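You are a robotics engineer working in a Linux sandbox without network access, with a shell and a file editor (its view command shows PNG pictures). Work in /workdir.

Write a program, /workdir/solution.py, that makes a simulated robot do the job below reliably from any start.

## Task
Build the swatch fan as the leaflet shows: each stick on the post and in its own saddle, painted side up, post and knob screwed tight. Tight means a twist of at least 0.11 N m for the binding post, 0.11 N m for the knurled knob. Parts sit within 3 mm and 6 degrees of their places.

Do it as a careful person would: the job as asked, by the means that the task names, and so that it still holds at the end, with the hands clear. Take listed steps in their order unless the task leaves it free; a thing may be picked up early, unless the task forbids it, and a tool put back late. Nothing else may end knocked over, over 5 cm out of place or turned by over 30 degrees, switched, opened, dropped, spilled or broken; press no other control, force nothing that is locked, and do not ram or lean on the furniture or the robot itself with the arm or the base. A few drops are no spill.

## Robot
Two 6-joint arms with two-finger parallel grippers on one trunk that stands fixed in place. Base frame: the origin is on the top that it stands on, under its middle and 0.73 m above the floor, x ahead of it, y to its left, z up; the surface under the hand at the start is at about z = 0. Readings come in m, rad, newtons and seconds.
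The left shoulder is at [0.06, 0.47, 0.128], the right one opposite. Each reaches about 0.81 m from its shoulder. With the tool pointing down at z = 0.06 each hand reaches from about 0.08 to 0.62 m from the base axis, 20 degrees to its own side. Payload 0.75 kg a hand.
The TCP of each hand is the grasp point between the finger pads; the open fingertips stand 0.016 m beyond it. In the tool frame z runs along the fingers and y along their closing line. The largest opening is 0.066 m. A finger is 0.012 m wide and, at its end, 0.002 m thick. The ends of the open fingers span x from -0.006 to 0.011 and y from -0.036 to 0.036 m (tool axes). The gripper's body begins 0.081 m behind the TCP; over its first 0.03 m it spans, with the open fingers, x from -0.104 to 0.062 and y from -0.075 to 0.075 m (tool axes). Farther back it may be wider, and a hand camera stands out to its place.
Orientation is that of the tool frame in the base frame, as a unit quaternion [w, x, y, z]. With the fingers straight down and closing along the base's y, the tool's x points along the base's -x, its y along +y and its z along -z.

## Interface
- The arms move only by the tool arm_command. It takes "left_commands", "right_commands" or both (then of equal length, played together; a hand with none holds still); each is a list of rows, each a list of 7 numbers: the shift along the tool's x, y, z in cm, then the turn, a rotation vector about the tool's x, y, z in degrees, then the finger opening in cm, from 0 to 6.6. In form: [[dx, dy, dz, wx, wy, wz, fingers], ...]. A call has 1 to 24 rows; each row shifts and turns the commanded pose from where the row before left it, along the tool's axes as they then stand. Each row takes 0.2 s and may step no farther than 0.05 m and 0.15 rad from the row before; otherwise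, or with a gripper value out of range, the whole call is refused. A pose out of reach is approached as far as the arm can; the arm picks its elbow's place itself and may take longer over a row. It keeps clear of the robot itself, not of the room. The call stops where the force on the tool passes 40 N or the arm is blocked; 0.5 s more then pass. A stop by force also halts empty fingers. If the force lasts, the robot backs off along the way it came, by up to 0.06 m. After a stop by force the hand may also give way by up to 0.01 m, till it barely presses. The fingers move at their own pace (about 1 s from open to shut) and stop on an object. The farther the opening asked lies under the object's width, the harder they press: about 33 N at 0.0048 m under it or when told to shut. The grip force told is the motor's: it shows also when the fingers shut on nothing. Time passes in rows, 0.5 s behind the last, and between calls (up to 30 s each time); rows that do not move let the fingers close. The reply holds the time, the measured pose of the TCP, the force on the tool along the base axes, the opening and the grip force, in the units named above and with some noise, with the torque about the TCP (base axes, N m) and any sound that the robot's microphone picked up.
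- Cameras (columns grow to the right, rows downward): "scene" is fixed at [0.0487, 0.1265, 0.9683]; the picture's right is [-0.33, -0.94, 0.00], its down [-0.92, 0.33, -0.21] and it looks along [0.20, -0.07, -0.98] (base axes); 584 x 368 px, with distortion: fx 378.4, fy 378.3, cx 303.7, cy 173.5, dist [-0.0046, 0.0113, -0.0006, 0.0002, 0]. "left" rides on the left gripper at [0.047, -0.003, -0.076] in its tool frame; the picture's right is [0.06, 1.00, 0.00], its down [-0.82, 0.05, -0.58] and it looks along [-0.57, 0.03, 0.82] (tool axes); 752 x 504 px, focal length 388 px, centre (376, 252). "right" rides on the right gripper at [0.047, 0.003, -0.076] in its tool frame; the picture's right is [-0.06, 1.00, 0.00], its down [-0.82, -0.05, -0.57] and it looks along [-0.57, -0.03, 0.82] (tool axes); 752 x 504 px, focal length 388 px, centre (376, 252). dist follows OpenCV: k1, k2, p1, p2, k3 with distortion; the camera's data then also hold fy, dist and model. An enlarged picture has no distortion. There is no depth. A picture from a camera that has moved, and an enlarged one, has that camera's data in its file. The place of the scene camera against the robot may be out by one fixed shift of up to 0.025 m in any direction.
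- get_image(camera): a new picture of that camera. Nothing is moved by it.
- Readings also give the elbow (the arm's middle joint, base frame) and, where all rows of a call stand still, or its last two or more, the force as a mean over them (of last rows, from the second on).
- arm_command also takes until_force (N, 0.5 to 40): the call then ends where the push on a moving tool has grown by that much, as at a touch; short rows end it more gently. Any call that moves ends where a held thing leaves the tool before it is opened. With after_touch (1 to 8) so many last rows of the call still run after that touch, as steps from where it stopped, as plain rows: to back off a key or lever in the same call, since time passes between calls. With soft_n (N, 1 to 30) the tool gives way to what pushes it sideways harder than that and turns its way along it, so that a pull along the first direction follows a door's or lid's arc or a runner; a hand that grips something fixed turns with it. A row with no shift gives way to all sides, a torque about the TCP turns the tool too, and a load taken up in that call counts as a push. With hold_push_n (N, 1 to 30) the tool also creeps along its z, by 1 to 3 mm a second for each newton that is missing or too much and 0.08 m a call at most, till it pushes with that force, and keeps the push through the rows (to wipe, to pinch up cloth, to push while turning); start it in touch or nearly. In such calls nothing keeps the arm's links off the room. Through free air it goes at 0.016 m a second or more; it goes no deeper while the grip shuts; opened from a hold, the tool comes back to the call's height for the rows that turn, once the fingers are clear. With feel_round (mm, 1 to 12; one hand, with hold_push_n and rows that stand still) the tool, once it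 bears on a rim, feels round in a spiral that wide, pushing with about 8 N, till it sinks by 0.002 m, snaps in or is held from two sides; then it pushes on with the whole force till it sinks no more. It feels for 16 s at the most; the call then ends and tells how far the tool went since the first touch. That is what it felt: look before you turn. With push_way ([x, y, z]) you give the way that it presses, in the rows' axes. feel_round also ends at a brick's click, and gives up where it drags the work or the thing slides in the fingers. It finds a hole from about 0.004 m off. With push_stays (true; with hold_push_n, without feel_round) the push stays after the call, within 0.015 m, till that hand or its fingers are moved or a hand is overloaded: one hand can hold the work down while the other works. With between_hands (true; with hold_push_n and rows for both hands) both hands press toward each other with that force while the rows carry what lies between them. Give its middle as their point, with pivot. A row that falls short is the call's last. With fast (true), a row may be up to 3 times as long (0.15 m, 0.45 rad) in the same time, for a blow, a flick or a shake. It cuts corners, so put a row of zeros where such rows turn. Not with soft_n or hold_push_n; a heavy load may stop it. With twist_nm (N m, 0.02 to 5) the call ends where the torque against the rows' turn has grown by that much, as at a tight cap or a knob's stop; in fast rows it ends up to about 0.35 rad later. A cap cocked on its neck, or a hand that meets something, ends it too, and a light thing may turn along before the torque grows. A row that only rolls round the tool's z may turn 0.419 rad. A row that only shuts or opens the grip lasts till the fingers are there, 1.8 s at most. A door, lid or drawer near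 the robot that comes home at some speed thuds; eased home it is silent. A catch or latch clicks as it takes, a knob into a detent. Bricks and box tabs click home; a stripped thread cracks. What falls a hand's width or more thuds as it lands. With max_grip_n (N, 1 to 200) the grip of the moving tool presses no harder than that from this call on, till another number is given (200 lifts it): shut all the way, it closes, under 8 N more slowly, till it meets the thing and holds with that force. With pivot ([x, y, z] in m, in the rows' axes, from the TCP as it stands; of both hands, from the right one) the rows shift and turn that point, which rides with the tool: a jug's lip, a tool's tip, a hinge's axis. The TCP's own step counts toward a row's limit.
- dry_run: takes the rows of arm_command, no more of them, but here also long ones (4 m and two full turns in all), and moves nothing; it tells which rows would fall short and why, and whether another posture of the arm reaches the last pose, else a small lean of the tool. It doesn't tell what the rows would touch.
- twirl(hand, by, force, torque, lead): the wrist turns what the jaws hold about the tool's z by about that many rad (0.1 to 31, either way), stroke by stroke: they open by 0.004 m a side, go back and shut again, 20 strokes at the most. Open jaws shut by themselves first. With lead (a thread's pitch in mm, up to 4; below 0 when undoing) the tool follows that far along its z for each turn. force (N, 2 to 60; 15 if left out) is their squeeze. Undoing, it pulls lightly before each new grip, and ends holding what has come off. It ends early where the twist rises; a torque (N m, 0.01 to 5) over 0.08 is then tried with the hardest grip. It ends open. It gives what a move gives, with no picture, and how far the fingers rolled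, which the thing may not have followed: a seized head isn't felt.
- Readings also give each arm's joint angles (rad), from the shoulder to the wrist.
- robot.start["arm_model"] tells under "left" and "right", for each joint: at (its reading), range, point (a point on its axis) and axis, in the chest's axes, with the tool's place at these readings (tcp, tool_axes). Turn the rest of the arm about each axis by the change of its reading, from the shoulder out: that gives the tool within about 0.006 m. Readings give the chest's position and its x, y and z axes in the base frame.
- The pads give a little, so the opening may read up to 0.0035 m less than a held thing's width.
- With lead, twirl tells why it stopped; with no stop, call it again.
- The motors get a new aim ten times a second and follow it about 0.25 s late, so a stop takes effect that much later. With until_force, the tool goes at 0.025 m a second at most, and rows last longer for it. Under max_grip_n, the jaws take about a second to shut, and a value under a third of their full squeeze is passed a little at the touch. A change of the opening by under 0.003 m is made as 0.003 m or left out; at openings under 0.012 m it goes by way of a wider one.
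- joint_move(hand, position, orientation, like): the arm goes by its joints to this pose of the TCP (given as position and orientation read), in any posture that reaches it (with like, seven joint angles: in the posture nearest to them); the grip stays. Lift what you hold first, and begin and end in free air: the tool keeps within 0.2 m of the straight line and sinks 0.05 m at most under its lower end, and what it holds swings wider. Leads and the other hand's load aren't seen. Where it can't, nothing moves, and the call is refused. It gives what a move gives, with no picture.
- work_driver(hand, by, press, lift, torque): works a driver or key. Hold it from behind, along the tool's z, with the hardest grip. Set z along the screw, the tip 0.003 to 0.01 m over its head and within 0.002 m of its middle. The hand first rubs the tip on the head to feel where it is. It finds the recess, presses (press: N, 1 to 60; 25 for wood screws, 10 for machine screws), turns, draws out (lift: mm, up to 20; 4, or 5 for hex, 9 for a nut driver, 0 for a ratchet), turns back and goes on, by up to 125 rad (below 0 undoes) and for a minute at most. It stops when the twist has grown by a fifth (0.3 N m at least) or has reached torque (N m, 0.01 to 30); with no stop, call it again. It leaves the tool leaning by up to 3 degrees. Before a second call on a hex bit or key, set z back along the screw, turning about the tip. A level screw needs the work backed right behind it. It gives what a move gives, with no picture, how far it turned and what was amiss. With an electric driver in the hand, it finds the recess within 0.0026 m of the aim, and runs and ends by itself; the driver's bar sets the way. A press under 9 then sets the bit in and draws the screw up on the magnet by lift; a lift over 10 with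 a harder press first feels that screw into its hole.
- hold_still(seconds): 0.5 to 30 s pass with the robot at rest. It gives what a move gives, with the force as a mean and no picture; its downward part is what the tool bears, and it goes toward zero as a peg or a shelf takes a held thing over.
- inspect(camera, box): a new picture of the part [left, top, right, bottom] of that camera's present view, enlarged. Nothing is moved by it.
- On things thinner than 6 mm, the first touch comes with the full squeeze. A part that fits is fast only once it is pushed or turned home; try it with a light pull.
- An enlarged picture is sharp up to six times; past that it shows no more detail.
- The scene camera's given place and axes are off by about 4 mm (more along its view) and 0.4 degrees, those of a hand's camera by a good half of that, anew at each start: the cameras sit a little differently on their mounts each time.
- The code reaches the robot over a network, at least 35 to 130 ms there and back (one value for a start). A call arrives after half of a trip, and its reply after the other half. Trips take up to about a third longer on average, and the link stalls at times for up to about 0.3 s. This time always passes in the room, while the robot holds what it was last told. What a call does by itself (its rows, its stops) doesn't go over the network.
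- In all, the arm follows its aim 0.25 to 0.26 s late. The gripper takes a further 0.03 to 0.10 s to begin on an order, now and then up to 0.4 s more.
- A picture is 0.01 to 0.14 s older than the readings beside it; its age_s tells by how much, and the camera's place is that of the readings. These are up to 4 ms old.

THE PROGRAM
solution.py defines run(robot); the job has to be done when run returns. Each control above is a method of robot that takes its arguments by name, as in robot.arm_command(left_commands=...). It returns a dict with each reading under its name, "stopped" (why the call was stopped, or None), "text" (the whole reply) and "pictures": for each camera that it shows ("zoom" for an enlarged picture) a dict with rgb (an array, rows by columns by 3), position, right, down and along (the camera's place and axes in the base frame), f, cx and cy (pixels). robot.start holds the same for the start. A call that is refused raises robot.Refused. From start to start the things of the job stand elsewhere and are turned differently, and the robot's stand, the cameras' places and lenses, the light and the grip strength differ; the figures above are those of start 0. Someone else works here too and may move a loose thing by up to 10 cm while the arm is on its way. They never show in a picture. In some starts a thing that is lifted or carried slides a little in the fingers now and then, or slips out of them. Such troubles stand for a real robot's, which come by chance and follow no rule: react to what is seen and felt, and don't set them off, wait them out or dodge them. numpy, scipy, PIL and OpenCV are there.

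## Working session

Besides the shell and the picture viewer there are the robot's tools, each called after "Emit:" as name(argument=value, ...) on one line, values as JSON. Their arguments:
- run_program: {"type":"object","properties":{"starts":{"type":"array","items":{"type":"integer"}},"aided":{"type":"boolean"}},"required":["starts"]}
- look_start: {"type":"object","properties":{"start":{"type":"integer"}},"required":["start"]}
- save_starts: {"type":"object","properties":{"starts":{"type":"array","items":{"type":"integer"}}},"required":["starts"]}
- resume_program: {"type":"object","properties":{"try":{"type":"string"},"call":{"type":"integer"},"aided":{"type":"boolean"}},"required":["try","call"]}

Start 0 reads:
time: 0.0
left_position: [0.3458, 0.2976, 0.2673]
left_orientation: [-0.009, 0.001, 1.0, 0.005]
left_ft_force: [0.8, -1.6, 0.3]
left_ft_torque: [-0.02, 0.0, -0.01]
left_opening: 0.0661
left_finger_force: 0.1
left_joint angles: [0.543, -0.066, 0.0, 1.517, 0.0, 1.71, 0.539]
left_elbow: [0.0941, 0.449, 0.431]
right_position: [0.3471, -0.0527, 0.2117]
right_orientation: [-0.007, -0.004, 1.0, -0.01]
right_ft_force: [-1.2, -1.5, -0.7]
right_ft_torque: [0.04, -0.03, -0.04]
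right_opening: 0.0661
right_finger_force: 0.0
right_joint angles: [0.967, 0.606, 0.0, 0.728, 0.002, 1.833, 0.958]
right_elbow: [0.185, -0.2889, 0.3409]
chest position: [-0.0001, 0.0002, 0.128]
chest axes: [[1.0, 0.0, 0.0], [0.0, 1.0, 0.0], [0.0, 0.0, 1.0]]
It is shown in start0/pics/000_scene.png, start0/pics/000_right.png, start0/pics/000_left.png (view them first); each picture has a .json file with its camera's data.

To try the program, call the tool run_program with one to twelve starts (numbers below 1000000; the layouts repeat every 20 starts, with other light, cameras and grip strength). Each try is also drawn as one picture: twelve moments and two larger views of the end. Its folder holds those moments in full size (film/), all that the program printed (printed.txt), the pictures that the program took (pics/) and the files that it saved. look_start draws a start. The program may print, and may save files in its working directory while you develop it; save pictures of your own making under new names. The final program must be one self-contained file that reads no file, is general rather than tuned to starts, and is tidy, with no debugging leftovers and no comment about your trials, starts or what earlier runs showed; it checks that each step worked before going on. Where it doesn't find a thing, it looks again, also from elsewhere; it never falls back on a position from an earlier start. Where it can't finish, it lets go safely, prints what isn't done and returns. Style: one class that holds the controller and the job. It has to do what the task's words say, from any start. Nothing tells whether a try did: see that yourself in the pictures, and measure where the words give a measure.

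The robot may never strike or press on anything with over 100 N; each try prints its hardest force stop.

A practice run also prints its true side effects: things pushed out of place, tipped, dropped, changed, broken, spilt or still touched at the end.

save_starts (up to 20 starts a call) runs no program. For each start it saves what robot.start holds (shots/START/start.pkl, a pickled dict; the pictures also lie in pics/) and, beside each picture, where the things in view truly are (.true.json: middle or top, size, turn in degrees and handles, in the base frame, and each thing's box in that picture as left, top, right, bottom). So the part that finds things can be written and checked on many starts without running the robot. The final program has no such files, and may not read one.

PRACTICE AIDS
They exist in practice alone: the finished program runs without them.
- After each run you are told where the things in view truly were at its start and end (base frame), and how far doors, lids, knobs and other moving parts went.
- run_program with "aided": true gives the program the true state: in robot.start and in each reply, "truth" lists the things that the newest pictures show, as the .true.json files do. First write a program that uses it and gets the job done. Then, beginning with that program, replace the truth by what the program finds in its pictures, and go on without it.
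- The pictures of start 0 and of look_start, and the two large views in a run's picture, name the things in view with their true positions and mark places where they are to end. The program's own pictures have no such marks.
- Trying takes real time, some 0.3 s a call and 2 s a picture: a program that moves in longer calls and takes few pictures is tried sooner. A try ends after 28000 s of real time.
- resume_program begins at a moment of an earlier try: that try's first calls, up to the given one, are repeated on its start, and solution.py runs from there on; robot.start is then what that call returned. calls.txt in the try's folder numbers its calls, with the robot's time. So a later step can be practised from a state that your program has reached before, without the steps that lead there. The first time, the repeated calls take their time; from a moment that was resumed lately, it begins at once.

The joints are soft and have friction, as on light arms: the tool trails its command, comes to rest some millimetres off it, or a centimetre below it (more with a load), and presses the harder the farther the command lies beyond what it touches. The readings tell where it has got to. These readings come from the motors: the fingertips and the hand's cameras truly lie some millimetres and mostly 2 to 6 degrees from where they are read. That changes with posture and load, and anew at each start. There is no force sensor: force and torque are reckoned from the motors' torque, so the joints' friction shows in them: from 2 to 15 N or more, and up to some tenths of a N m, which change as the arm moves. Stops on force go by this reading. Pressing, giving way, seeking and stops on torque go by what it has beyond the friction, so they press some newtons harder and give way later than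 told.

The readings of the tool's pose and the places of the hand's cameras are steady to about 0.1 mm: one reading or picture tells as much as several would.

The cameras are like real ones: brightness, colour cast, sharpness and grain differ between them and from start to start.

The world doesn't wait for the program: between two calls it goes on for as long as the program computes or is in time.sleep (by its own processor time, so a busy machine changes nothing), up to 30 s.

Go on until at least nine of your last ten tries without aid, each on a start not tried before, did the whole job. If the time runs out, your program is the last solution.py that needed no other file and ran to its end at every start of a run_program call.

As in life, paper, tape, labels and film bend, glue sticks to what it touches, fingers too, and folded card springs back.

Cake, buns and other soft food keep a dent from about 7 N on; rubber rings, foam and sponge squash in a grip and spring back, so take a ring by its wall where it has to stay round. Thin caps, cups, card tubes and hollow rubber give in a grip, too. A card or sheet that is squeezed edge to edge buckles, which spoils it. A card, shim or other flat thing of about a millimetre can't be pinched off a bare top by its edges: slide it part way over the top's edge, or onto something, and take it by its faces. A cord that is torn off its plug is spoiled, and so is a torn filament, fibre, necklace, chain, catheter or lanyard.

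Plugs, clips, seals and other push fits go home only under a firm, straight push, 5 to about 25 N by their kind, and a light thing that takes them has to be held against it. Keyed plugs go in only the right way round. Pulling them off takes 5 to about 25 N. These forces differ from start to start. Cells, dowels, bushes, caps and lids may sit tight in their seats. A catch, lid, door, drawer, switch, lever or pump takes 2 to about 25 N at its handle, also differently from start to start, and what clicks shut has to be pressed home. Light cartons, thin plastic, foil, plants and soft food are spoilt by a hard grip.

```bash
cd /workdir; ls -laR . | head -50; for f in start0/pics/*.json; do echo $f; cat $f; echo; done; nproc; free -g; python3 -V
```

```text
.:
total 16
drwxr-xr-x  4 agent agent 4096 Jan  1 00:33 .
drwxr-xr-x 22 root  root  4096 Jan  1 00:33 ..
drwxr-xr-x  2 agent agent 4096 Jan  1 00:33 pics
drwxr-xr-x  3 agent agent 4096 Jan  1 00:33 start0

./pics:
total 8
drwxr-xr-x 2 agent agent 4096 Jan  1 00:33 .
drwxr-xr-x 4 agent agent 4096 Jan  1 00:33 ..

./start0:
total 12
drwxr-xr-x 3 agent agent 4096 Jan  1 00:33 .
drwxr-xr-x 4 agent agent 4096 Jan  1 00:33 ..
drwxr-xr-x 2 agent agent 4096 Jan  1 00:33 pics

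./start0/pics:
total 1312
drwxr-xr-x 2 agent agent   4096 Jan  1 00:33 .
drwxr-xr-x 3 agent agent   4096 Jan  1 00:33 ..
-rw-r--r-- 1 agent agent    196 Jan  1  1970 000_left.json
-rw-r--r-- 1 agent agent 385654 Jan  1  1970 000_left.png
-rw-r--r-- 1 agent agent    196 Jan  1  1970 000_right.json
-rw-r--r-- 1 agent agent 574132 Jan  1  1970 000_right.png
-rw-r--r-- 1 agent agent    277 Jan  1  1970 000_scene.json
-rw-r--r-- 1 agent agent 355378 Jan  1  1970 000_scene.png
start0/pics/000_left.json
{"position": [0.2997, 0.2944, 0.3428], "right": [-0.0577, 0.9983, 0.011], "down": [0.8262, 0.0415, 0.562], "along": [0.5605, 0.0415, -0.8271], "f": 387.9, "cx": 376.0, "cy": 252.0, "age_s": 0.028}
start0/pics/000_right.json
{"position": [0.3006, -0.0493, 0.2877], "right": [0.0501, 0.9986, -0.02], "down": [0.8247, -0.03, 0.5648], "along": [0.5634, -0.0448, -0.825], "f": 387.9, "cx": 376.0, "cy": 252.0, "age_s": 0.046}
start0/pics/000_scene.json
{"position": [0.0487, 0.1265, 0.9683], "right": [-0.3335, -0.9427, 0.0], "down": [-0.9211, 0.3259, -0.2129], "along": [0.2007, -0.071, -0.9771], "f": 378.4, "cx": 303.7, "cy": 173.5, "fy": 378.3, "dist": [-0.0046, 0.0113, -0.0006, 0.0002, 0], "model": "radial", "age_s": 0.047}
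2
               total        used        free      shared  buff/cache   available
Mem:               3           0           3           0           0           3
Swap:              0           0           0
Python 3.13.15
```

View /workdir/start0/pics/000_scene.png

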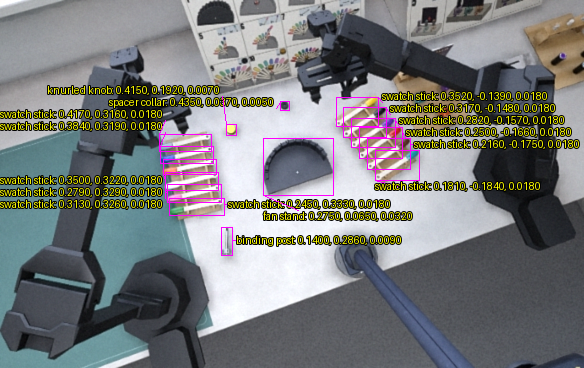

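View /workdir/start0/pics/000_right.png

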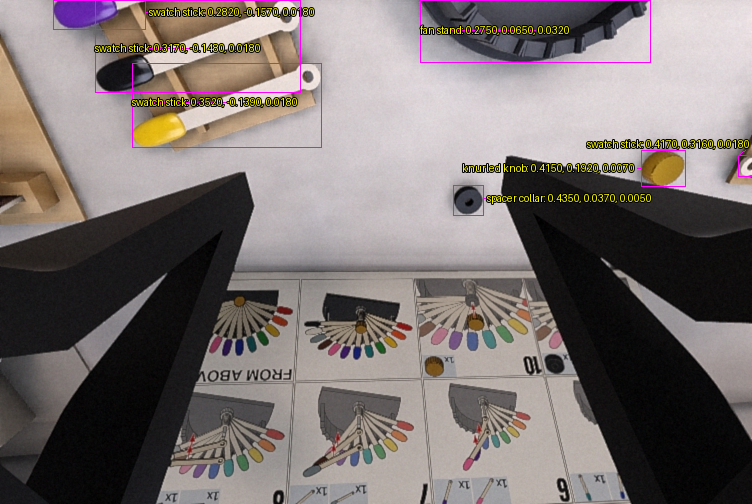

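View /workdir/start0/pics/000_left.png

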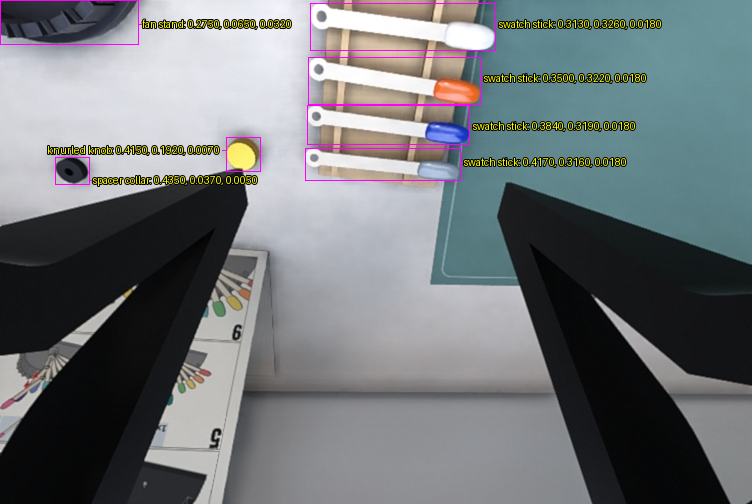

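Emit:
save_starts(starts=[0,1,2,3,4,5,6,7,8,9,10,11,12,13,14,15,16,17,18,19])

```text
shots/0: start.pkl, pics/000_scene.true.json, pics/000_right.true.json, pics/000_left.true.json
shots/1: start.pkl, pics/000_scene.true.json, pics/000_right.true.json, pics/000_left.true.json
shots/2: start.pkl, pics/000_scene.true.json, pics/000_right.true.json, pics/000_left.true.json
shots/3: start.pkl, pics/000_scene.true.json, pics/000_right.true.json, pics/000_left.true.json
shots/4: start.pkl, pics/000_scene.true.json, pics/000_right.true.json, pics/000_left.true.json
shots/5: start.pkl, pics/000_scene.true.json, pics/000_right.true.json, pics/000_left.true.json
shots/6: start.pkl, pics/000_scene.true.json, pics/000_right.true.json, pics/000_left.true.json
shots/7: start.pkl, pics/000_scene.true.json, pics/000_right.true.json, pics/000_left.true.json
shots/8: start.pkl, pics/000_scene.true.json, pics/000_right.true.json, pics/000_left.true.json
shots/9: start.pkl, pics/000_scene.true.json, pics/000_right.true.json, pics/000_left.true.json
shots/10: start.pkl, pics/000_scene.true.json, pics/000_right.true.json, pics/000_left.true.json
shots/11: start.pkl, pics/000_scene.true.json, pics/000_right.true.json, pics/000_left.true.json
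shots/12: start.pkl, pics/000_scene.true.json, pics/000_right.true.json, pics/000_left.true.json
shots/13: start.pkl, pics/000_scene.true.json, pics/000_right.true.json, pics/000_left.true.json
shots/14: start.pkl, pics/000_scene.true.json, pics/000_right.true.json, pics/000_left.true.json
shots/15: start.pkl, pics/000_scene.true.json, pics/000_right.true.json, pics/000_left.true.json
shots/16: start.pkl, pics/000_scene.true.json, pics/000_right.true.json, pics/000_left.true.json
shots/17: start.pkl, pics/000_scene.true.json, pics/000_right.true.json, pics/000_left.true.json
shots/18: start.pkl, pics/000_scene.true.json, pics/000_right.true.json, pics/000_left.true.json
shots/19: start.pkl, pics/000_scene.true.json, pics/000_right.true.json, pics/000_left.true.json
```

Emit:
look_start(start=1)

```text
time: 0.0
left_position: [0.348, 0.0512, 0.2114]
left_orientation: [-0.008, 0.004, 1.0, 0.01]
left_ft_force: [0.9, -0.8, 0.5]
left_ft_torque: [0.03, 0.05, -0.01]
left_opening: 0.066
left_finger_force: 0.0
left_joint angles: [0.967, 0.616, 0.0, 0.71, 0.002, 1.84, 0.96]
left_elbow: [0.186, 0.2869, 0.338]
right_position: [0.3364, -0.2476, 0.2434]
right_orientation: [-0.008, -0.002, 1.0, -0.006]
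right_ft_force: [0.1, 0.4, 0.5]
right_ft_torque: [-0.02, -0.03, 0.01]
right_opening: 0.066
right_finger_force: 0.0
right_joint angles: [0.677, -0.002, 0.0, 1.522, 0.002, 1.642, 0.672]
right_elbow: [0.106, -0.433, 0.4281]
chest position: [0.0002, 0.0001, 0.128]
chest axes: [[1.0, 0.0004, 0.0], [-0.0004, 1.0, 0.0], [0.0, 0.0, 1.0]]
pictures: runs/002_start1/pics/000_scene.png, runs/002_start1/pics/000_right.png, runs/002_start1/pics/000_left.png
```

```bash
cd /workdir; ls shots/0 shots/0/pics; cat shots/0/pics/000_scene.true.json; echo; python3 -c "
import pickle
d=pickle.load(open('shots/0/start.pkl','rb'))
for k,v in d.items():
    if k=='pictures':
        for c,p in v.items(): print(c,{a:(b.shape if a=='rgb' else b) for a,b in p.items()})
    else: print(k,v)
"; pip list 2>/dev/null
```

```text
shots/0:
pics
start.pkl

shots/0/pics:
000_left.json
000_left.png
000_left.true.json
000_right.json
000_right.png
000_right.true.json
000_scene.json
000_scene.png
000_scene.true.json
{"time_s": 0.0, "things": [{"name": "swatch stick", "centre": [0.25, -0.166, 0.018], "size": [0.136, 0.017, 0.005], "yaw": -74.0, "tilt": 0, "foot_top_z": [0.015, 0.02], "box": [359, 127, 402, 158]}, {"name": "swatch stick", "centre": [0.35, 0.322, 0.018], "size": [0.136, 0.017, 0.005], "yaw": 83.0, "tilt": 0, "foot_top_z": [0.015, 0.02], "box": [163, 159, 216, 174]}, {"name": "swatch stick", "centre": [0.352, -0.139, 0.018], "size": [0.136, 0.017, 0.005], "yaw": -74.0, "tilt": 0, "foot_top_z": [0.015, 0.02], "box": [336, 97, 378, 126]}, {"name": "swatch stick", "centre": [0.245, 0.333, 0.018], "size": [0.136, 0.017, 0.005], "yaw": 83.0, "tilt": 0, "foot_top_z": [0.015, 0.02], "box": [169, 198, 224, 215]}, {"name": "swatch stick", "centre": [0.181, -0.184, 0.018], "size": [0.136, 0.017, 0.005], "yaw":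 -76.0, "tilt": 0, "foot_top_z": [0.015, 0.02], "box": [375, 150, 419, 180]}, {"name": "swatch stick", "centre": [0.384, 0.319, 0.018], "size": [0.136, 0.017, 0.005], "yaw": 84.0, "tilt": 0, "foot_top_z": [0.015, 0.02], "box": [160, 146, 213, 163]}, {"name": "swatch stick", "centre": [0.282, -0.157, 0.018], "size": [0.136, 0.017, 0.005], "yaw": -76.0, "tilt": 0, "foot_top_z": [0.015, 0.02], "box": [351, 118, 395, 147]}, {"name": "swatch stick", "centre": [0.279, 0.329, 0.018], "size": [0.136, 0.017, 0.005], "yaw": 84.0, "tilt": 0, "foot_top_z": [0.015, 0.02], "box": [167, 184, 221, 202]}, {"name": "swatch stick", "centre": [0.216, -0.175, 0.018], "size": [0.136, 0.017, 0.005], "yaw": -75.0, "tilt": 0, "foot_top_z": [0.015, 0.02], "box": [367, 138, 410, 169]}, {"name": "swatch stick", "centre": [0.417, 0.316, 0.018], "size": [0.136, 0.017, 0.005], "yaw": 85.0, "tilt": 0, "foot_top_z": [0.015, 0.02], "box": [159, 134, 211, 151]}, {"name": "swatch stick", "centre": [0.313, 0.326, 0.018], "size": [0.136, 0.017, 0.005], "yaw": 85.0, "tilt": 0, "foot_top_z": [0.015, 0.02], "box": [165, 172, 218, 190]}, {"name": "swatch stick", "centre": [0.317, -0.148, 0.018], "size": [0.136, 0.017, 0.005], "yaw": -75.0, "tilt": 0, "foot_top_z": [0.015, 0.02], "box": [343, 107, 386, 137]}, {"name": "spacer collar", "centre": [0.435, 0.037, 0.005], "size": [0.022, 0.022, 0.009], "yaw": -106.0, "tilt": 0, "foot_top_z": [0.0, 0.009], "box": [280, 101, 289, 110]}, {"name": "binding post", "centre": [0.14, 0.286, 0.009], "size": [0.025, 0.025, 0.068], "yaw": 63.0, "tilt": 100, "foot_top_z": [-0.015, 0.032], "box": [221, 227, 232, 255]}, {"name": "knurled knob", "centre": [0.415, 0.192, 0.007], "size": [0.026, 0.026, 0.014], "yaw": 21.0, "tilt": 0, "foot_top_z": [0.0, 0.014], "box": [226, 124, 236,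 135]}, {"name": "fan stand", "centre": [0.275, 0.065, 0.032], "size": [0.176, 0.116, 0.064], "yaw": -90.0, "tilt": 0, "foot_top_z": [0.0, 0.064], "box": [263, 138, 333, 195]}]}
stopped None
text time: 0.0
left_position: [0.3458, 0.2976, 0.2673]
left_orientation: [-0.009, 0.001, 1.0, 0.005]
left_ft_force: [0.8, -1.6, 0.3]
left_ft_torque: [-0.02, 0.0, -0.01]
left_opening: 0.0661
left_finger_force: 0.1
left_joint angles: [0.543, -0.066, 0.0, 1.517, 0.0, 1.71, 0.539]
left_elbow: [0.0941, 0.449, 0.431]
right_position: [0.3471, -0.0527, 0.2117]
right_orientation: [-0.007, -0.004, 1.0, -0.01]
right_ft_force: [-1.2, -1.5, -0.7]
right_ft_torque: [0.04, -0.03, -0.04]
right_opening: 0.0661
right_finger_force: 0.0
right_joint angles: [0.967, 0.606, 0.0, 0.728, 0.002, 1.833, 0.958]
right_elbow: [0.185, -0.2889, 0.3409]
chest position: [-0.0001, 0.0002, 0.128]
chest axes: [[1.0, 0.0, 0.0], [0.0, 1.0, 0.0], [0.0, 0.0, 1.0]]
time 0.0
left_position [0.3458, 0.2976, 0.2673]
left_orientation [-0.009, 0.001, 1.0, 0.005]
left_ft_force [0.8, -1.6, 0.3]
left_ft_torque [-0.02, 0.0, -0.01]
left_opening 0.0661
left_finger_force 0.1
left_joint angles [0.543, -0.066, 0.0, 1.517, 0.0, 1.71, 0.539]
left_elbow [0.0941, 0.449, 0.431]
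right_position [0.3471, -0.0527, 0.2117]
right_orientation [-0.007, -0.004, 1.0, -0.01]
right_ft_force [-1.2, -1.5, -0.7]
right_ft_torque [0.04, -0.03, -0.04]
right_opening 0.0661
right_finger_force 0.0
right_joint angles [0.967, 0.606, 0.0, 0.728, 0.002, 1.833, 0.958]
right_elbow [0.185, -0.2889, 0.3409]
chest position [-0.0001, 0.0002, 0.128]
chest axes [[1.0, 0.0, 0.0], [0.0, 1.0, 0.0], [0.0, 0.0, 1.0]]
scene {'position': array([0.0487, 0.1265, 0.9683]), 'right': array([-0.3335, -0.9427,  0.    ]), 'down': array([-0.9211,  0.3259, -0.2129]), 'along': array([ 0.2007, -0.071 , -0.9771]), 'f': 378.4, 'cx': 303.7, 'cy': 173.5, 'fy': 378.3, 'dist': array([-0.0046,  0.0113, -0.0006,  0.0002,  0.    ]), 'model': 'radial', 'age_s': 0.047, 'rgb': (368, 584, 3)}
right {'position': array([ 0.3006, -0.0493,  0.2877]), 'right': array([ 0.0501,  0.9986, -0.02  ]), 'down': array([ 0.8247, -0.03  ,  0.5648]), 'along': array([ 0.5634, -0.0448, -0.825 ]), 'f': 387.9, 'cx': 376.0, 'cy': 252.0, 'age_s': 0.046, 'rgb': (504, 752, 3)}
left {'position': array([0.2997, 0.2944, 0.3428]), 'right': array([-0.0577,  0.9983,  0.011 ]), 'down': array([0.8262, 0.0415, 0.562 ]), 'along': array([ 0.5605,  0.0415, -0.8271]), 'f': 387.9, 'cx': 376.0, 'cy': 252.0, 'age_s': 0.028, 'rgb': (504, 752, 3)}
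arm_model {'left': {'at': [0.54262, -0.06562, 0.0, 1.51669, 0.00017, 1.71077, 0.53966], 'range': [[-3.05433, 3.05433], [-1.81514, 1.22173], [0.0, 0.0], [0.03491, 3.10669], [-3.05433, 3.05433], [-1.8326, 2.19911], [-3.05433, 3.05433]], 'point': [[0.06, 0.47, -0.048], [0.06, 0.47, 0.0], [0.06, 0.47, 0.0], [0.0941, 0.4495, 0.3033], [0.2641, 0.3469, 0.3272], [0.3491, 0.2957, 0.3391], [0.3473, 0.2968, 0.2344]], 'axis': [[0.0, 0.0, -1.0], [0.5163, 0.8564, 0.0], [0.0, 0.0, 0.0], [0.5163, 0.8564, 0.0], [-0.8503, 0.5126, -0.1193], [0.5163, 0.8564, -0.0002], [0.0175, -0.0103, 0.9998]], 'slides': [False, False, False, False, False, False, False], 'tcp': [0.3457, 0.2977, 0.1394], 'tool_axes': [[-0.9999, 0.002, 0.0167], [0.0022, 0.9999, 0.0103], [-0.0167, 0.0103, -0.9998]]}, 'right': {'at': [0.96761, 0.60545, 0.0, 0.7278, 0.0014, 1.83225, 0.95731], 'range': [[-3.05433, 3.05433], [-1.81514, 1.22173], [0.0, 0.0], [0.03491, 3.10669], [-3.05433, 3.05433], [-1.8326, 2.19911], [-3.05433, 3.05433]], 'point': [[0.06, -0.47, -0.048], [0.06, -0.47, 0.0], [0.06, -0.47, 0.0], [0.1847, -0.2891, 0.2128], [0.2949, -0.129, 0.2599], [0.3501, -0.049, 0.2834], [0.3485, -0.0509, 0.1787]], 'axis': [[0.0, 0.0, 1.0], [-0.8235, 0.5673, 0.0], [0.0, 0.0, 0.0], [-0.8235, 0.5673, 0.0], [0.5514, 0.8004, 0.2353], [-0.8237, 0.5671, 0.0013], [-0.0147, -0.019, -0.9997]], 'slides': [False, False, False, False, False, False, False], 'tcp': [0.3472, -0.0527, 0.0837], 'tool_axes': [[-0.9999, -0.0096, 0.0141], [-0.0099, 0.9998, -0.0188], [-0.0139, -0.019, -0.9997]]}}
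```

View /workdir/runs/002_start1/pics/000_scene.png

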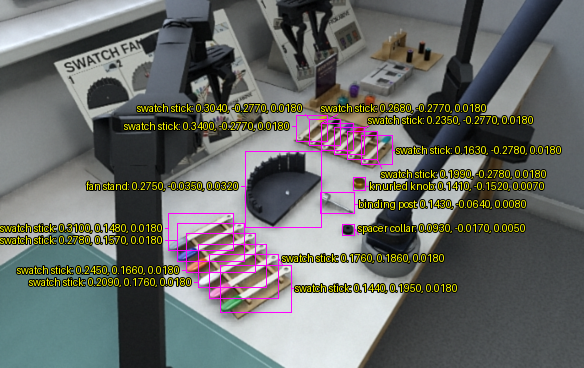

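```bash
cd /workdir; mkdir -p tmp; cat > tmp/sheet.py <<'E'
import pickle, numpy as np, cv2, json
from PIL import Image
ims=[]
for s in range(20):
    d=pickle.load(open(f'shots/{s}/start.pkl','rb'))
    p=d['pictures']['scene']
    im=p['rgb'].copy()
    print(s,im.shape,p['position'],p['along'],p['f'],p.get('dist'), d['left_position'],d['right_position'], d['pictures']['left']['rgb'].shape, d['pictures']['left']['f'], d['pictures']['right']['f'])
    im=cv2.resize(im,(584,368))
    cv2.putText(im,str(s),(5,25),0,1,(255,0,0),2)
    ims.append(im)
for k in range(0,20,9):
    sub=ims[k:k+9]
    while len(sub)<9: sub.append(np.zeros_like(ims[0]))
    Image.fromarray(np.vstack([np.hstack(sub[i:i+3]) for i in (0,3,6)])).save(f'tmp/sheet{k}.png')
for s in range(20):
    t=json.load(open(f'shots/{s}/pics/000_scene.true.json'))['things']
    print('---',s)
    for o in t:
        if o['name']!='swatch stick': print('  ',o['name'],o['centre'],o['size'],o['yaw'],o['tilt'])
    st=[o for o in t if o['name']=='swatch stick']
    print('  ',len(st),[(o['centre'][0],o['centre'][1],o['yaw'],o['tilt']) for o in st])
E
python3 tmp/sheet.py
```

```text
0 (368, 584, 3) [0.0487 0.1265 0.9683] [ 0.2007 -0.071  -0.9771] 378.4 [-0.0046  0.0113 -0.0006  0.0002  0.    ] [0.3458, 0.2976, 0.2673] [0.3471, -0.0527, 0.2117] (504, 752, 3) 387.9 387.9
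1 (368, 584, 3) [-0.1867  0.5544  0.6224] [ 0.4417 -0.664  -0.6033] 460.3 [-0.0046  0.0113 -0.0006  0.0002  0.    ] [0.348, 0.0512, 0.2114] [0.3364, -0.2476, 0.2434] (504, 752, 3) 387.9 387.9
2 (368, 584, 3) [-3.000e-04  2.574e-01  9.666e-01] [ 0.1839 -0.2411 -0.9529] 332.5 [-0.0046  0.0113 -0.0006  0.0002  0.    ] [0.3486, 0.0493, 0.2113] [0.3579, -0.2148, 0.2138] (504, 752, 3) 387.9 387.9
3 (368, 584, 3) [0.0196 0.1838 0.993 ] [ 0.1858 -0.0936 -0.9781] 363.4 [-0.0046  0.0113 -0.0006  0.0002  0.    ] [0.3372, 0.3854, 0.2854] [0.2868, 0.0066, 0.2118] (504, 752, 3) 387.9 387.9
4 (368, 584, 3) [-0.7858  1.4759  1.3672] [ 0.4489 -0.6764 -0.5839] 512.6 [-0.0046  0.0113 -0.0006  0.0002  0.    ] [0.3225, 0.1437, 0.2135] [0.3199, -0.1462, 0.213] (504, 752, 3) 387.9 387.9
5 (368, 584, 3) [-0.3326  0.5689  0.4388] [ 0.6269 -0.6978 -0.3465] 512.6 [-0.0046  0.0113 -0.0006  0.0002  0.    ] [0.3479, 0.0553, 0.2116] [0.2778, -0.2185, 0.3114] (504, 752, 3) 387.9 387.9
6 (368, 584, 3) [ 0.0132 -0.0158  1.0167] [ 0.1541  0.046  -0.987 ] 460.7 [-0.0046  0.0113 -0.0006  0.0002  0.    ] [0.3728, 0.1888, 0.2133] [0.3225, -0.1408, 0.2134] (504, 752, 3) 387.9 387.9
7 (368, 584, 3) [-0.3802 -0.5341  1.0782] [ 0.4156  0.4993 -0.7603] 512.6 [-0.0046  0.0113 -0.0006  0.0002  0.    ] [0.3202, 0.1511, 0.2747] [0.3322, -0.1146, 0.2126] (504, 752, 3) 387.9 387.9
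8 (368, 584, 3) [-0.2462 -0.0252  1.2632] [ 0.394   0.0375 -0.9183] 512.6 [-0.0046  0.0113 -0.0006  0.0002  0.    ] [0.3491, 0.2298, 0.2506] [0.3456, -0.063, 0.2376] (504, 752, 3) 387.9 387.9
9 (368, 584, 3) [0.0457 0.0977 0.9999] [ 0.0998 -0.1013 -0.9898] 321.2 [-0.0046  0.0113 -0.0006  0.0002  0.    ] [0.2626, 0.122, 0.289] [0.3338, -0.1103, 0.2129] (504, 752, 3) 387.9 387.9
10 (368, 584, 3) [-0.0841 -0.3753  1.2511] [ 0.2233  0.2933 -0.9296] 512.6 [-0.0046  0.0113 -0.0006  0.0002  0.    ] [0.2764, 0.0854, 0.2737] [0.3186, -0.152, 0.2584] (504, 752, 3) 387.9 387.9
11 (368, 584, 3) [-0.056  -0.0203  0.9834] [ 0.2342  0.176  -0.9561] 446.5 [-0.0046  0.0113 -0.0006  0.0002  0.    ] [0.338, 0.2464, 0.2651] [0.3474, -0.0463, 0.2108] (504, 752, 3) 387.9 387.9
12 (368, 584, 3) [0.0532 0.2177 0.9642] [ 0.1448 -0.2732 -0.951 ] 418.2 [-0.0046  0.0113 -0.0006  0.0002  0.    ] [0.3445, 0.0754, 0.2119] [0.3379, -0.2454, 0.2604] (504, 752, 3) 387.9 387.9
13 (368, 584, 3) [-0.0965  0.3257  0.827 ] [ 0.3849 -0.4137 -0.8251] 441.4 [-0.0046  0.0113 -0.0006  0.0002  0.    ] [0.3463, 0.0618, 0.2115] [0.3594, -0.2116, 0.2138] (504, 752, 3) 387.9 387.9
14 (368, 584, 3) [-0.0955 -0.1292  1.2669] [ 0.2816  0.1962 -0.9393] 512.6 [-0.0046  0.0113 -0.0006  0.0002  0.    ] [0.2875, 0.2075, 0.2788] [0.2858, -0.0345, 0.2453] (504, 752, 3) 387.9 387.9
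15 (368, 584, 3) [-0.0556 -0.211   0.9609] [ 0.203   0.27   -0.9412] 407.7 [-0.0046  0.0113 -0.0006  0.0002  0.    ] [0.3831, 0.2366, 0.2134] [0.3307, -0.1223, 0.2365] (504, 752, 3) 387.9 387.9
16 (368, 584, 3) [-0.0619  0.103   0.9501] [ 0.3284 -0.0424 -0.9436] 409.7 [-0.0046  0.0113 -0.0006  0.0002  0.    ] [0.335, 0.3753, 0.2467] [0.2872, 0.0029, 0.2114] (504, 752, 3) 387.9 387.9
17 (368, 584, 3) [ 0.0607 -0.058   0.9694] [ 0.1209  0.0931 -0.9883] 430.3 [-0.0046  0.0113 -0.0006  0.0002  0.    ] [0.354, 0.2223, 0.2139] [0.3285, -0.1257, 0.2131] (504, 752, 3) 387.9 387.9
18 (368, 584, 3) [-0.0103  0.0812  0.9957] [ 0.2251 -0.0167 -0.9742] 383.2 [-0.0046  0.0113 -0.0006  0.0002  0.    ] [0.3377, 0.2468, 0.2437] [0.3496, -0.0411, 0.2117] (504, 752, 3) 387.9 387.9
19 (368, 584, 3) [-0.19   -0.4079  1.1256] [ 0.3402  0.4745 -0.8119] 512.6 [-0.0046  0.0113 -0.0006  0.0002  0.    ] [0.2853, 0.3068, 0.3054] [0.2867, 0.0099, 0.2106] (504, 752, 3) 387.9 387.9
--- 0
   spacer collar [0.435, 0.037, 0.005] [0.022, 0.022, 0.009] -106.0 0
   binding post [0.14, 0.286, 0.009] [0.025, 0.025, 0.068] 63.0 100
   knurled knob [0.415, 0.192, 0.007] [0.026, 0.026, 0.014] 21.0 0
   fan stand [0.275, 0.065, 0.032] [0.176, 0.116, 0.064] -90.0 0
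   12 [(0.25, -0.166, -74.0, 0), (0.35, 0.322, 83.0, 0), (0.352, -0.139, -74.0, 0), (0.245, 0.333, 83.0, 0), (0.181, -0.184, -76.0, 0), (0.384, 0.319, 84.0, 0), (0.282, -0.157, -76.0, 0), (0.279, 0.329, 84.0, 0), (0.216, -0.175, -75.0, 0), (0.417, 0.316, 85.0, 0), (0.313, 0.326, 85.0, 0), (0.317, -0.148, -75.0, 0)]
--- 1
   spacer collar [0.093, -0.017, 0.005] [0.022, 0.022, 0.009] 171.0 0
   binding post [0.143, -0.064, 0.008] [0.025, 0.025, 0.068] 117.0 100
   knurled knob [0.141, -0.152, 0.007] [0.026, 0.026, 0.014] -3.0 0
   fan stand [0.275, -0.035, 0.032] [0.176, 0.116, 0.064] -90.0 0
   12 [(0.235, -0.277, -89.0, 0), (0.245, 0.166, 73.0, 0), (0.34, -0.277, -89.0, 0), (0.144, 0.195, 73.0, 0), (0.163, -0.278, -91.0, 0), (0.278, 0.157, 74.0, 0), (0.268, -0.277, -91.0, 0), (0.176, 0.186, 74.0, 0), (0.199, -0.278, -90.0, 0), (0.31, 0.148, 75.0, 0), (0.209, 0.176, 75.0, 0), (0.304, -0.277, -90.0, 0)]
--- 2
   spacer collar [0.119, -0.02, 0.005] [0.022, 0.022, 0.009] -75.0 0
   binding post [0.281, -0.153, 0.009] [0.025, 0.025, 0.068] 124.0 100
   knurled knob [0.33, 0.02, 0.007] [0.026, 0.026, 0.014] 18.0 0
   leaflet [0.525, 0.041, 0.133] [0.42, 0.193, 0.265] -99.0 0
   12 [(0.194, -0.277, -90.0, 0), (0.198, 0.175, 67.0, 0), (0.299, -0.278, -90.0, 0), (0.1, 0.214, 67.0, 0), (0.122, -0.276, -92.0, 0), (0.229, 0.163, 68.0, 0), (0.227, -0.277, -92.0, 0), (0.132, 0.202, 68.0, 0), (0.158, -0.276, -91.0, 0), (0.261, 0.15, 69.0, 0), (0.163, 0.189, 69.0, 0), (0.263, -0.278, -91.0, 0)]
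--- 3
   spacer collar [0.379, 0.101, 0.005] [0.022, 0.022, 0.009] 142.0 0
   binding post [0.507, 0.369, 0.008] [0.025, 0.025, 0.068] 72.0 100
   knurled knob [0.112, 0.196, 0.007] [0.026, 0.026, 0.014] -7.0 0
   fan stand [0.275, 0.115, 0.032] [0.176, 0.116, 0.064] -90.0 0
   12 [(0.229, -0.113, -93.0, 0), (0.269, 0.333, 86.0, 0), (0.334, -0.12, -93.0, 0), (0.164, 0.339, 86.0, 0), (0.157, -0.109, -95.0, 0), (0.303, 0.332, 87.0, 0), (0.262, -0.116, -95.0, 0), (0.198, 0.337, 87.0, 0), (0.193, -0.111, -94.0, 0), (0.336, 0.33, 88.0, 0), (0.232, 0.335, 88.0, 0), (0.298, -0.118, -94.0, 0)]
--- 4
   spacer collar [0.333, -0.222, 0.005] [0.022, 0.022, 0.009] -15.0 0
   binding post [0.442, 0.293, 0.008] [0.025, 0.025, 0.068] 150.0 100
   knurled knob [0.357, -0.046, 0.007] [0.026, 0.026, 0.014] 59.0 0
   leaflet [0.497, 0.004, 0.133] [0.42, 0.193, 0.265] -92.0 0
   12 [(0.126, -0.192, -102.0, 0), (0.206, 0.25, 75.0, 0), (0.228, -0.216, -102.0, 0), (0.104, 0.274, 75.0, 0), (0.056, -0.176, -104.0, 0), (0.239, 0.242, 76.0, 0), (0.158, -0.2, -104.0, 0), (0.137, 0.266, 76.0, 0), (0.091, -0.184, -103.0, 0), (0.272, 0.234, 77.0, 0), (0.17, 0.258, 77.0, 0), (0.193, -0.208, -103.0, 0)]
--- 5
   spacer collar [0.436, -0.293, 0.005] [0.022, 0.022, 0.009] -101.0 0
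   binding post [0.363, 0.02, 0.009] [0.025, 0.025, 0.068] 59.0 100
   knurled knob [0.104, 0.029, 0.007] [0.026, 0.026, 0.014] 134.0 0
   fan stand [0.225, -0.035, 0.032] [0.176, 0.116, 0.064] -90.0 0
   12 [(0.243, -0.24, -71.0, 0), (0.285, 0.201, 120.0, 0), (0.343, -0.208, -71.0, 0), (0.196, 0.146, 120.0, 0), (0.175, -0.262, -73.0, 0), (0.314, 0.219, 121.0, 0), (0.274, -0.23, -73.0, 0), (0.225, 0.164, 121.0, 0), (0.209, -0.251, -72.0, 0), (0.343, 0.236, 122.0, 0), (0.254, 0.182, 122.0, 0), (0.309, -0.219, -72.0, 0)]
--- 6
   spacer collar [0.334, -0.004, 0.005] [0.022, 0.022, 0.009] 18.0 0
   binding post [0.354, 0.344, 0.009] [0.025, 0.025, 0.068] -67.0 100
   knurled knob [0.126, -0.11, 0.007] [0.026, 0.026, 0.014] -10.0 0
   stick rest [0.217, -0.22, 0.008] [0.11, 0.215, 0.015] -81.0 0
   12 [(0.201, -0.225, -80.0, 0), (0.211, 0.254, 90.0, 0), (0.305, -0.207, -80.0, 0), (0.106, 0.253, 90.0, 0), (0.13, -0.237, -82.0, 0), (0.245, 0.255, 91.0, 0), (0.234, -0.219, -82.0, 0), (0.14, 0.253, 91.0, 0), (0.166, -0.231, -81.0, 0), (0.279, 0.255, 92.0, 0), (0.174, 0.254, 92.0, 0), (0.269, -0.213, -81.0, 0)]
--- 7
   spacer collar [0.333, 0.045, 0.005] [0.022, 0.022, 0.009] 167.0 0
   binding post [0.087, 0.053, 0.009] [0.025, 0.025, 0.068] 165.0 100
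   knurled knob [0.247, -0.107, 0.007] [0.026, 0.026, 0.014] -5.0 0
   stick rest [0.251, -0.21, 0.008] [0.11, 0.215, 0.015] -79.0 0
   12 [(0.235, -0.215, -78.0, 0), (0.232, 0.273, 89.0, 0), (0.338, -0.195, -78.0, 0), (0.127, 0.274, 89.0, 0), (0.164, -0.228, -80.0, 0), (0.266, 0.273, 90.0, 0), (0.267, -0.208, -80.0, 0), (0.161, 0.274, 90.0, 0), (0.199, -0.221, -79.0, 0), (0.3, 0.273, 91.0, 0), (0.195, 0.273, 91.0, 0), (0.302, -0.202, -79.0, 0)]
--- 8
   spacer collar [0.468, 0.312, 0.005] [0.022, 0.022, 0.009] -65.0 0
   binding post [0.139, -0.023, 0.009] [0.025, 0.025, 0.068] -134.0 100
   knurled knob [0.356, -0.153, 0.007] [0.026, 0.026, 0.014] -66.0 0
   fan stand [0.275, 0.015, 0.032] [0.176, 0.116, 0.064] -90.0 0
   12 [(0.192, -0.183, -97.0, 0), (0.329, 0.203, 84.0, 0), (0.296, -0.197, -97.0, 0), (0.224, 0.212, 84.0, 0), (0.121, -0.174, -99.0, 0), (0.363, 0.2, 85.0, 0), (0.225, -0.187, -99.0, 0), (0.258, 0.209, 85.0, 0), (0.156, -0.178, -98.0, 0), (0.397, 0.198, 86.0, 0), (0.292, 0.206, 86.0, 0), (0.26, -0.192, -98.0, 0)]
--- 9
   spacer collar [0.385, -0.049, 0.005] [0.022, 0.022, 0.009] 153.0 0
   binding post [0.342, 0.148, 0.008] [0.025, 0.025, 0.068] 37.0 100
   knurled knob [0.016, -0.102, 0.007] [0.026, 0.026, 0.014] -158.0 0
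   leaflet [0.54, -0.1, 0.133] [0.42, 0.193, 0.265] -91.0 0
   12 [(0.224, -0.194, -70.0, 0), (0.229, 0.244, 89.0, 0), (0.323, -0.159, -70.0, 0), (0.124, 0.244, 89.0, 0), (0.156, -0.217, -72.0, 0), (0.263, 0.244, 90.0, 0), (0.255, -0.183, -72.0, 0), (0.158, 0.244, 90.0, 0), (0.19, -0.206, -71.0, 0), (0.297, 0.244, 91.0, 0), (0.192, 0.244, 91.0, 0), (0.289, -0.171, -71.0, 0)]
--- 10
   spacer collar [0.227, 0.093, 0.005] [0.022, 0.022, 0.009] 21.0 0
   binding post [0.101, -0.003, 0.008] [0.025, 0.025, 0.068] 125.0 100
   knurled knob [0.31, 0.089, 0.007] [0.026, 0.026, 0.014] 101.0 0
   fan stand [0.275, -0.035, 0.032] [0.176, 0.116, 0.064] -90.0 0
   12 [(0.268, -0.253, -90.0, 0), (0.31, 0.215, 80.0, 0), (0.373, -0.255, -90.0, 0), (0.206, 0.232, 80.0, 0), (0.196, -0.251, -92.0, 0), (0.343, 0.209, 81.0, 0), (0.301, -0.253, -92.0, 0), (0.24, 0.226, 81.0, 0), (0.232, -0.252, -91.0, 0), (0.377, 0.204, 82.0, 0), (0.273, 0.221, 82.0, 0), (0.337, -0.254, -91.0, 0)]
--- 11
   spacer collar [0.116, 0.037, 0.005] [0.022, 0.022, 0.009] -62.0 0
   binding post [0.416, 0.177, 0.008] [0.025, 0.025, 0.068] 139.0 100
   knurled knob [0.329, 0.09, 0.007] [0.026, 0.026, 0.014] -1.0 0
   leaflet [0.535, 0.055, 0.133] [0.42, 0.193, 0.265] -98.0 0
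   12 [(0.252, -0.169, -88.0, 0), (0.208, 0.269, 86.0, 0), (0.357, -0.167, -88.0, 0), (0.103, 0.275, 86.0, 0), (0.18, -0.171, -90.0, 0), (0.242, 0.267, 87.0, 0), (0.285, -0.168, -90.0, 0), (0.137, 0.273, 87.0, 0), (0.216, -0.17, -89.0, 0), (0.276, 0.265, 88.0, 0), (0.171, 0.271, 88.0, 0), (0.321, -0.167, -89.0, 0)]
--- 12
   spacer collar [0.149, -0.069, 0.005] [0.022, 0.022, 0.009] -164.0 0
   binding post [0.169, 0.271, 0.009] [0.025, 0.025, 0.068] -10.0 100
   knurled knob [0.403, -0.011, 0.007] [0.026, 0.026, 0.014] -80.0 0
   fan stand [0.275, -0.035, 0.032] [0.176, 0.116, 0.064] -90.0 0
   12 [(0.197, -0.243, -85.0, 0), (0.215, 0.164, 103.0, 0), (0.302, -0.235, -85.0, 0), (0.113, 0.138, 103.0, 0), (0.126, -0.248, -87.0, 0), (0.247, 0.172, 104.0, 0), (0.23, -0.24, -87.0, 0), (0.146, 0.146, 104.0, 0), (0.161, -0.245, -86.0, 0), (0.28, 0.181, 105.0, 0), (0.179, 0.154, 105.0, 0), (0.266, -0.238, -86.0, 0)]
--- 13
   spacer collar [0.513, -0.239, 0.005] [0.022, 0.022, 0.009] 70.0 0
   binding post [0.144, 0.107, 0.008] [0.025, 0.025, 0.068] 71.0 100
   knurled knob [0.125, -0.087, 0.007] [0.026, 0.026, 0.014] 50.0 0
   stick rest [0.307, -0.248, 0.008] [0.11, 0.215, 0.015] -92.0 0
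   12 [(0.29, -0.25, -91.0, 0), (0.328, 0.182, 89.0, 0), (0.395, -0.253, -91.0, 0), (0.223, 0.182, 89.0, 0), (0.218, -0.247, -93.0, 0), (0.362, 0.182, 90.0, 0), (0.323, -0.251, -93.0, 0), (0.257, 0.182, 90.0, 0), (0.254, -0.248, -92.0, 0), (0.396, 0.182, 91.0, 0), (0.291, 0.182, 91.0, 0), (0.359, -0.252, -92.0, 0)]
--- 14
   spacer collar [0.366, 0.089, 0.005] [0.022, 0.022, 0.009] -158.0 0
   binding post [0.148, 0.197, 0.009] [0.025, 0.025, 0.068] 76.0 100
   knurled knob [0.448, 0.163, 0.007] [0.026, 0.026, 0.014] 161.0 0
   fan stand [0.275, 0.065, 0.032] [0.176, 0.116, 0.064] -90.0 0
   12 [(0.305, -0.128, -101.0, 0), (0.342, 0.288, 78.0, 0), (0.408, -0.149, -101.0, 0), (0.239, 0.308, 78.0, 0), (0.235, -0.113, -103.0, 0), (0.375, 0.282, 79.0, 0), (0.338, -0.134, -103.0, 0), (0.272, 0.302, 79.0, 0), (0.27, -0.121, -102.0, 0), (0.408, 0.275, 80.0, 0), (0.305, 0.295, 80.0, 0), (0.373, -0.142, -102.0, 0)]
--- 15
   spacer collar [0.37, 0.01, 0.005] [0.022, 0.022, 0.009] -99.0 0
   binding post [0.105, -0.016, 0.008] [0.025, 0.025, 0.068] 63.0 100
   knurled knob [0.333, -0.038, 0.007] [0.026, 0.026, 0.014] 34.0 0
   leaflet [0.496, 0.02, 0.133] [0.42, 0.193, 0.265] -90.0 0
   12 [(0.201, -0.224, -75.0, 0), (0.15, 0.26, 109.0, 0), (0.302, -0.198, -75.0, 0), (0.051, 0.225, 109.0, 0), (0.131, -0.242, -77.0, 0), (0.182, 0.272, 110.0, 0), (0.232, -0.216, -77.0, 0), (0.083, 0.236, 110.0, 0), (0.166, -0.233, -76.0, 0), (0.214, 0.283, 111.0, 0), (0.115, 0.248, 111.0, 0), (0.267, -0.207, -76.0, 0)]
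--- 16
   spacer collar [0.158, 0.149, 0.005] [0.022, 0.022, 0.009] 158.0 0
   binding post [0.415, 0.081, 0.008] [0.025, 0.025, 0.068] 14.0 100
   knurled knob [0.403, 0.171, 0.007] [0.026, 0.026, 0.014] 125.0 0
   fan stand [0.275, 0.065, 0.032] [0.176, 0.116, 0.064] -90.0 0
   12 [(0.179, -0.152, -67.0, 0), (0.302, 0.322, 79.0, 0), (0.276, -0.112, -67.0, 0), (0.199, 0.34, 79.0, 0), (0.112, -0.178, -69.0, 0), (0.336, 0.316, 80.0, 0), (0.209, -0.139, -69.0, 0), (0.232, 0.334, 80.0, 0), (0.145, -0.165, -68.0, 0), (0.369, 0.31, 81.0, 0), (0.266, 0.328, 81.0, 0), (0.243, -0.126, -68.0, 0)]
--- 17
   spacer collar [0.117, 0.048, 0.005] [0.022, 0.022, 0.009] 149.0 0
   binding post [0.348, 0.084, 0.009] [0.025, 0.025, 0.068] 62.0 100
   knurled knob [0.072, -0.081, 0.007] [0.026, 0.026, 0.014] -42.0 0
   stick rest [0.267, -0.188, 0.008] [0.11, 0.215, 0.015] -89.0 0
   12 [(0.251, -0.19, -88.0, 0), (0.25, 0.204, 79.0, 0), (0.356, -0.188, -88.0, 0), (0.146, 0.222, 79.0, 0), (0.179, -0.192, -90.0, 0), (0.283, 0.198, 80.0, 0), (0.284, -0.19, -90.0, 0), (0.18, 0.216, 80.0, 0), (0.215, -0.191, -89.0, 0), (0.316, 0.192, 81.0, 0), (0.213, 0.21, 81.0, 0), (0.32, -0.189, -89.0, 0)]
--- 18
   spacer collar [0.386, 0.063, 0.005] [0.022, 0.022, 0.009] 34.0 0
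   binding post [0.451, 0.215, 0.009] [0.025, 0.025, 0.068] -125.0 100
   knurled knob [0.099, 0.029, 0.007] [0.026, 0.026, 0.014] 21.0 0
   stick rest [0.363, -0.13, 0.008] [0.11, 0.215, 0.015] -79.0 0
   12 [(0.347, -0.135, -78.0, 0), (0.24, 0.26, 84.0, 0), (0.45, -0.115, -78.0, 0), (0.135, 0.269, 84.0, 0), (0.276, -0.148, -80.0, 0), (0.274, 0.257, 85.0, 0), (0.38, -0.129, -80.0, 0), (0.169, 0.267, 85.0, 0), (0.312, -0.142, -79.0, 0), (0.307, 0.254, 86.0, 0), (0.203, 0.264, 86.0, 0), (0.415, -0.122, -79.0, 0)]
--- 19
   spacer collar [0.351, 0.046, 0.005] [0.022, 0.022, 0.009] 42.0 0
   binding post [0.089, 0.315, 0.008] [0.025, 0.025, 0.068] 129.0 100
   knurled knob [0.332, 0.136, 0.007] [0.026, 0.026, 0.014] -50.0 0
   stick rest [0.316, -0.079, 0.008] [0.11, 0.215, 0.015] -83.0 0
   12 [(0.3, -0.083, -82.0, 0), (0.299, 0.331, 110.0, 0), (0.404, -0.07, -82.0, 0), (0.201, 0.294, 110.0, 0), (0.229, -0.092, -84.0, 0), (0.331, 0.343, 111.0, 0), (0.333, -0.079, -84.0, 0), (0.233, 0.306, 111.0, 0), (0.265, -0.087, -83.0, 0), (0.363, 0.355, 112.0, 0), (0.264, 0.318, 112.0, 0), (0.369, -0.074, -83.0, 0)]
```

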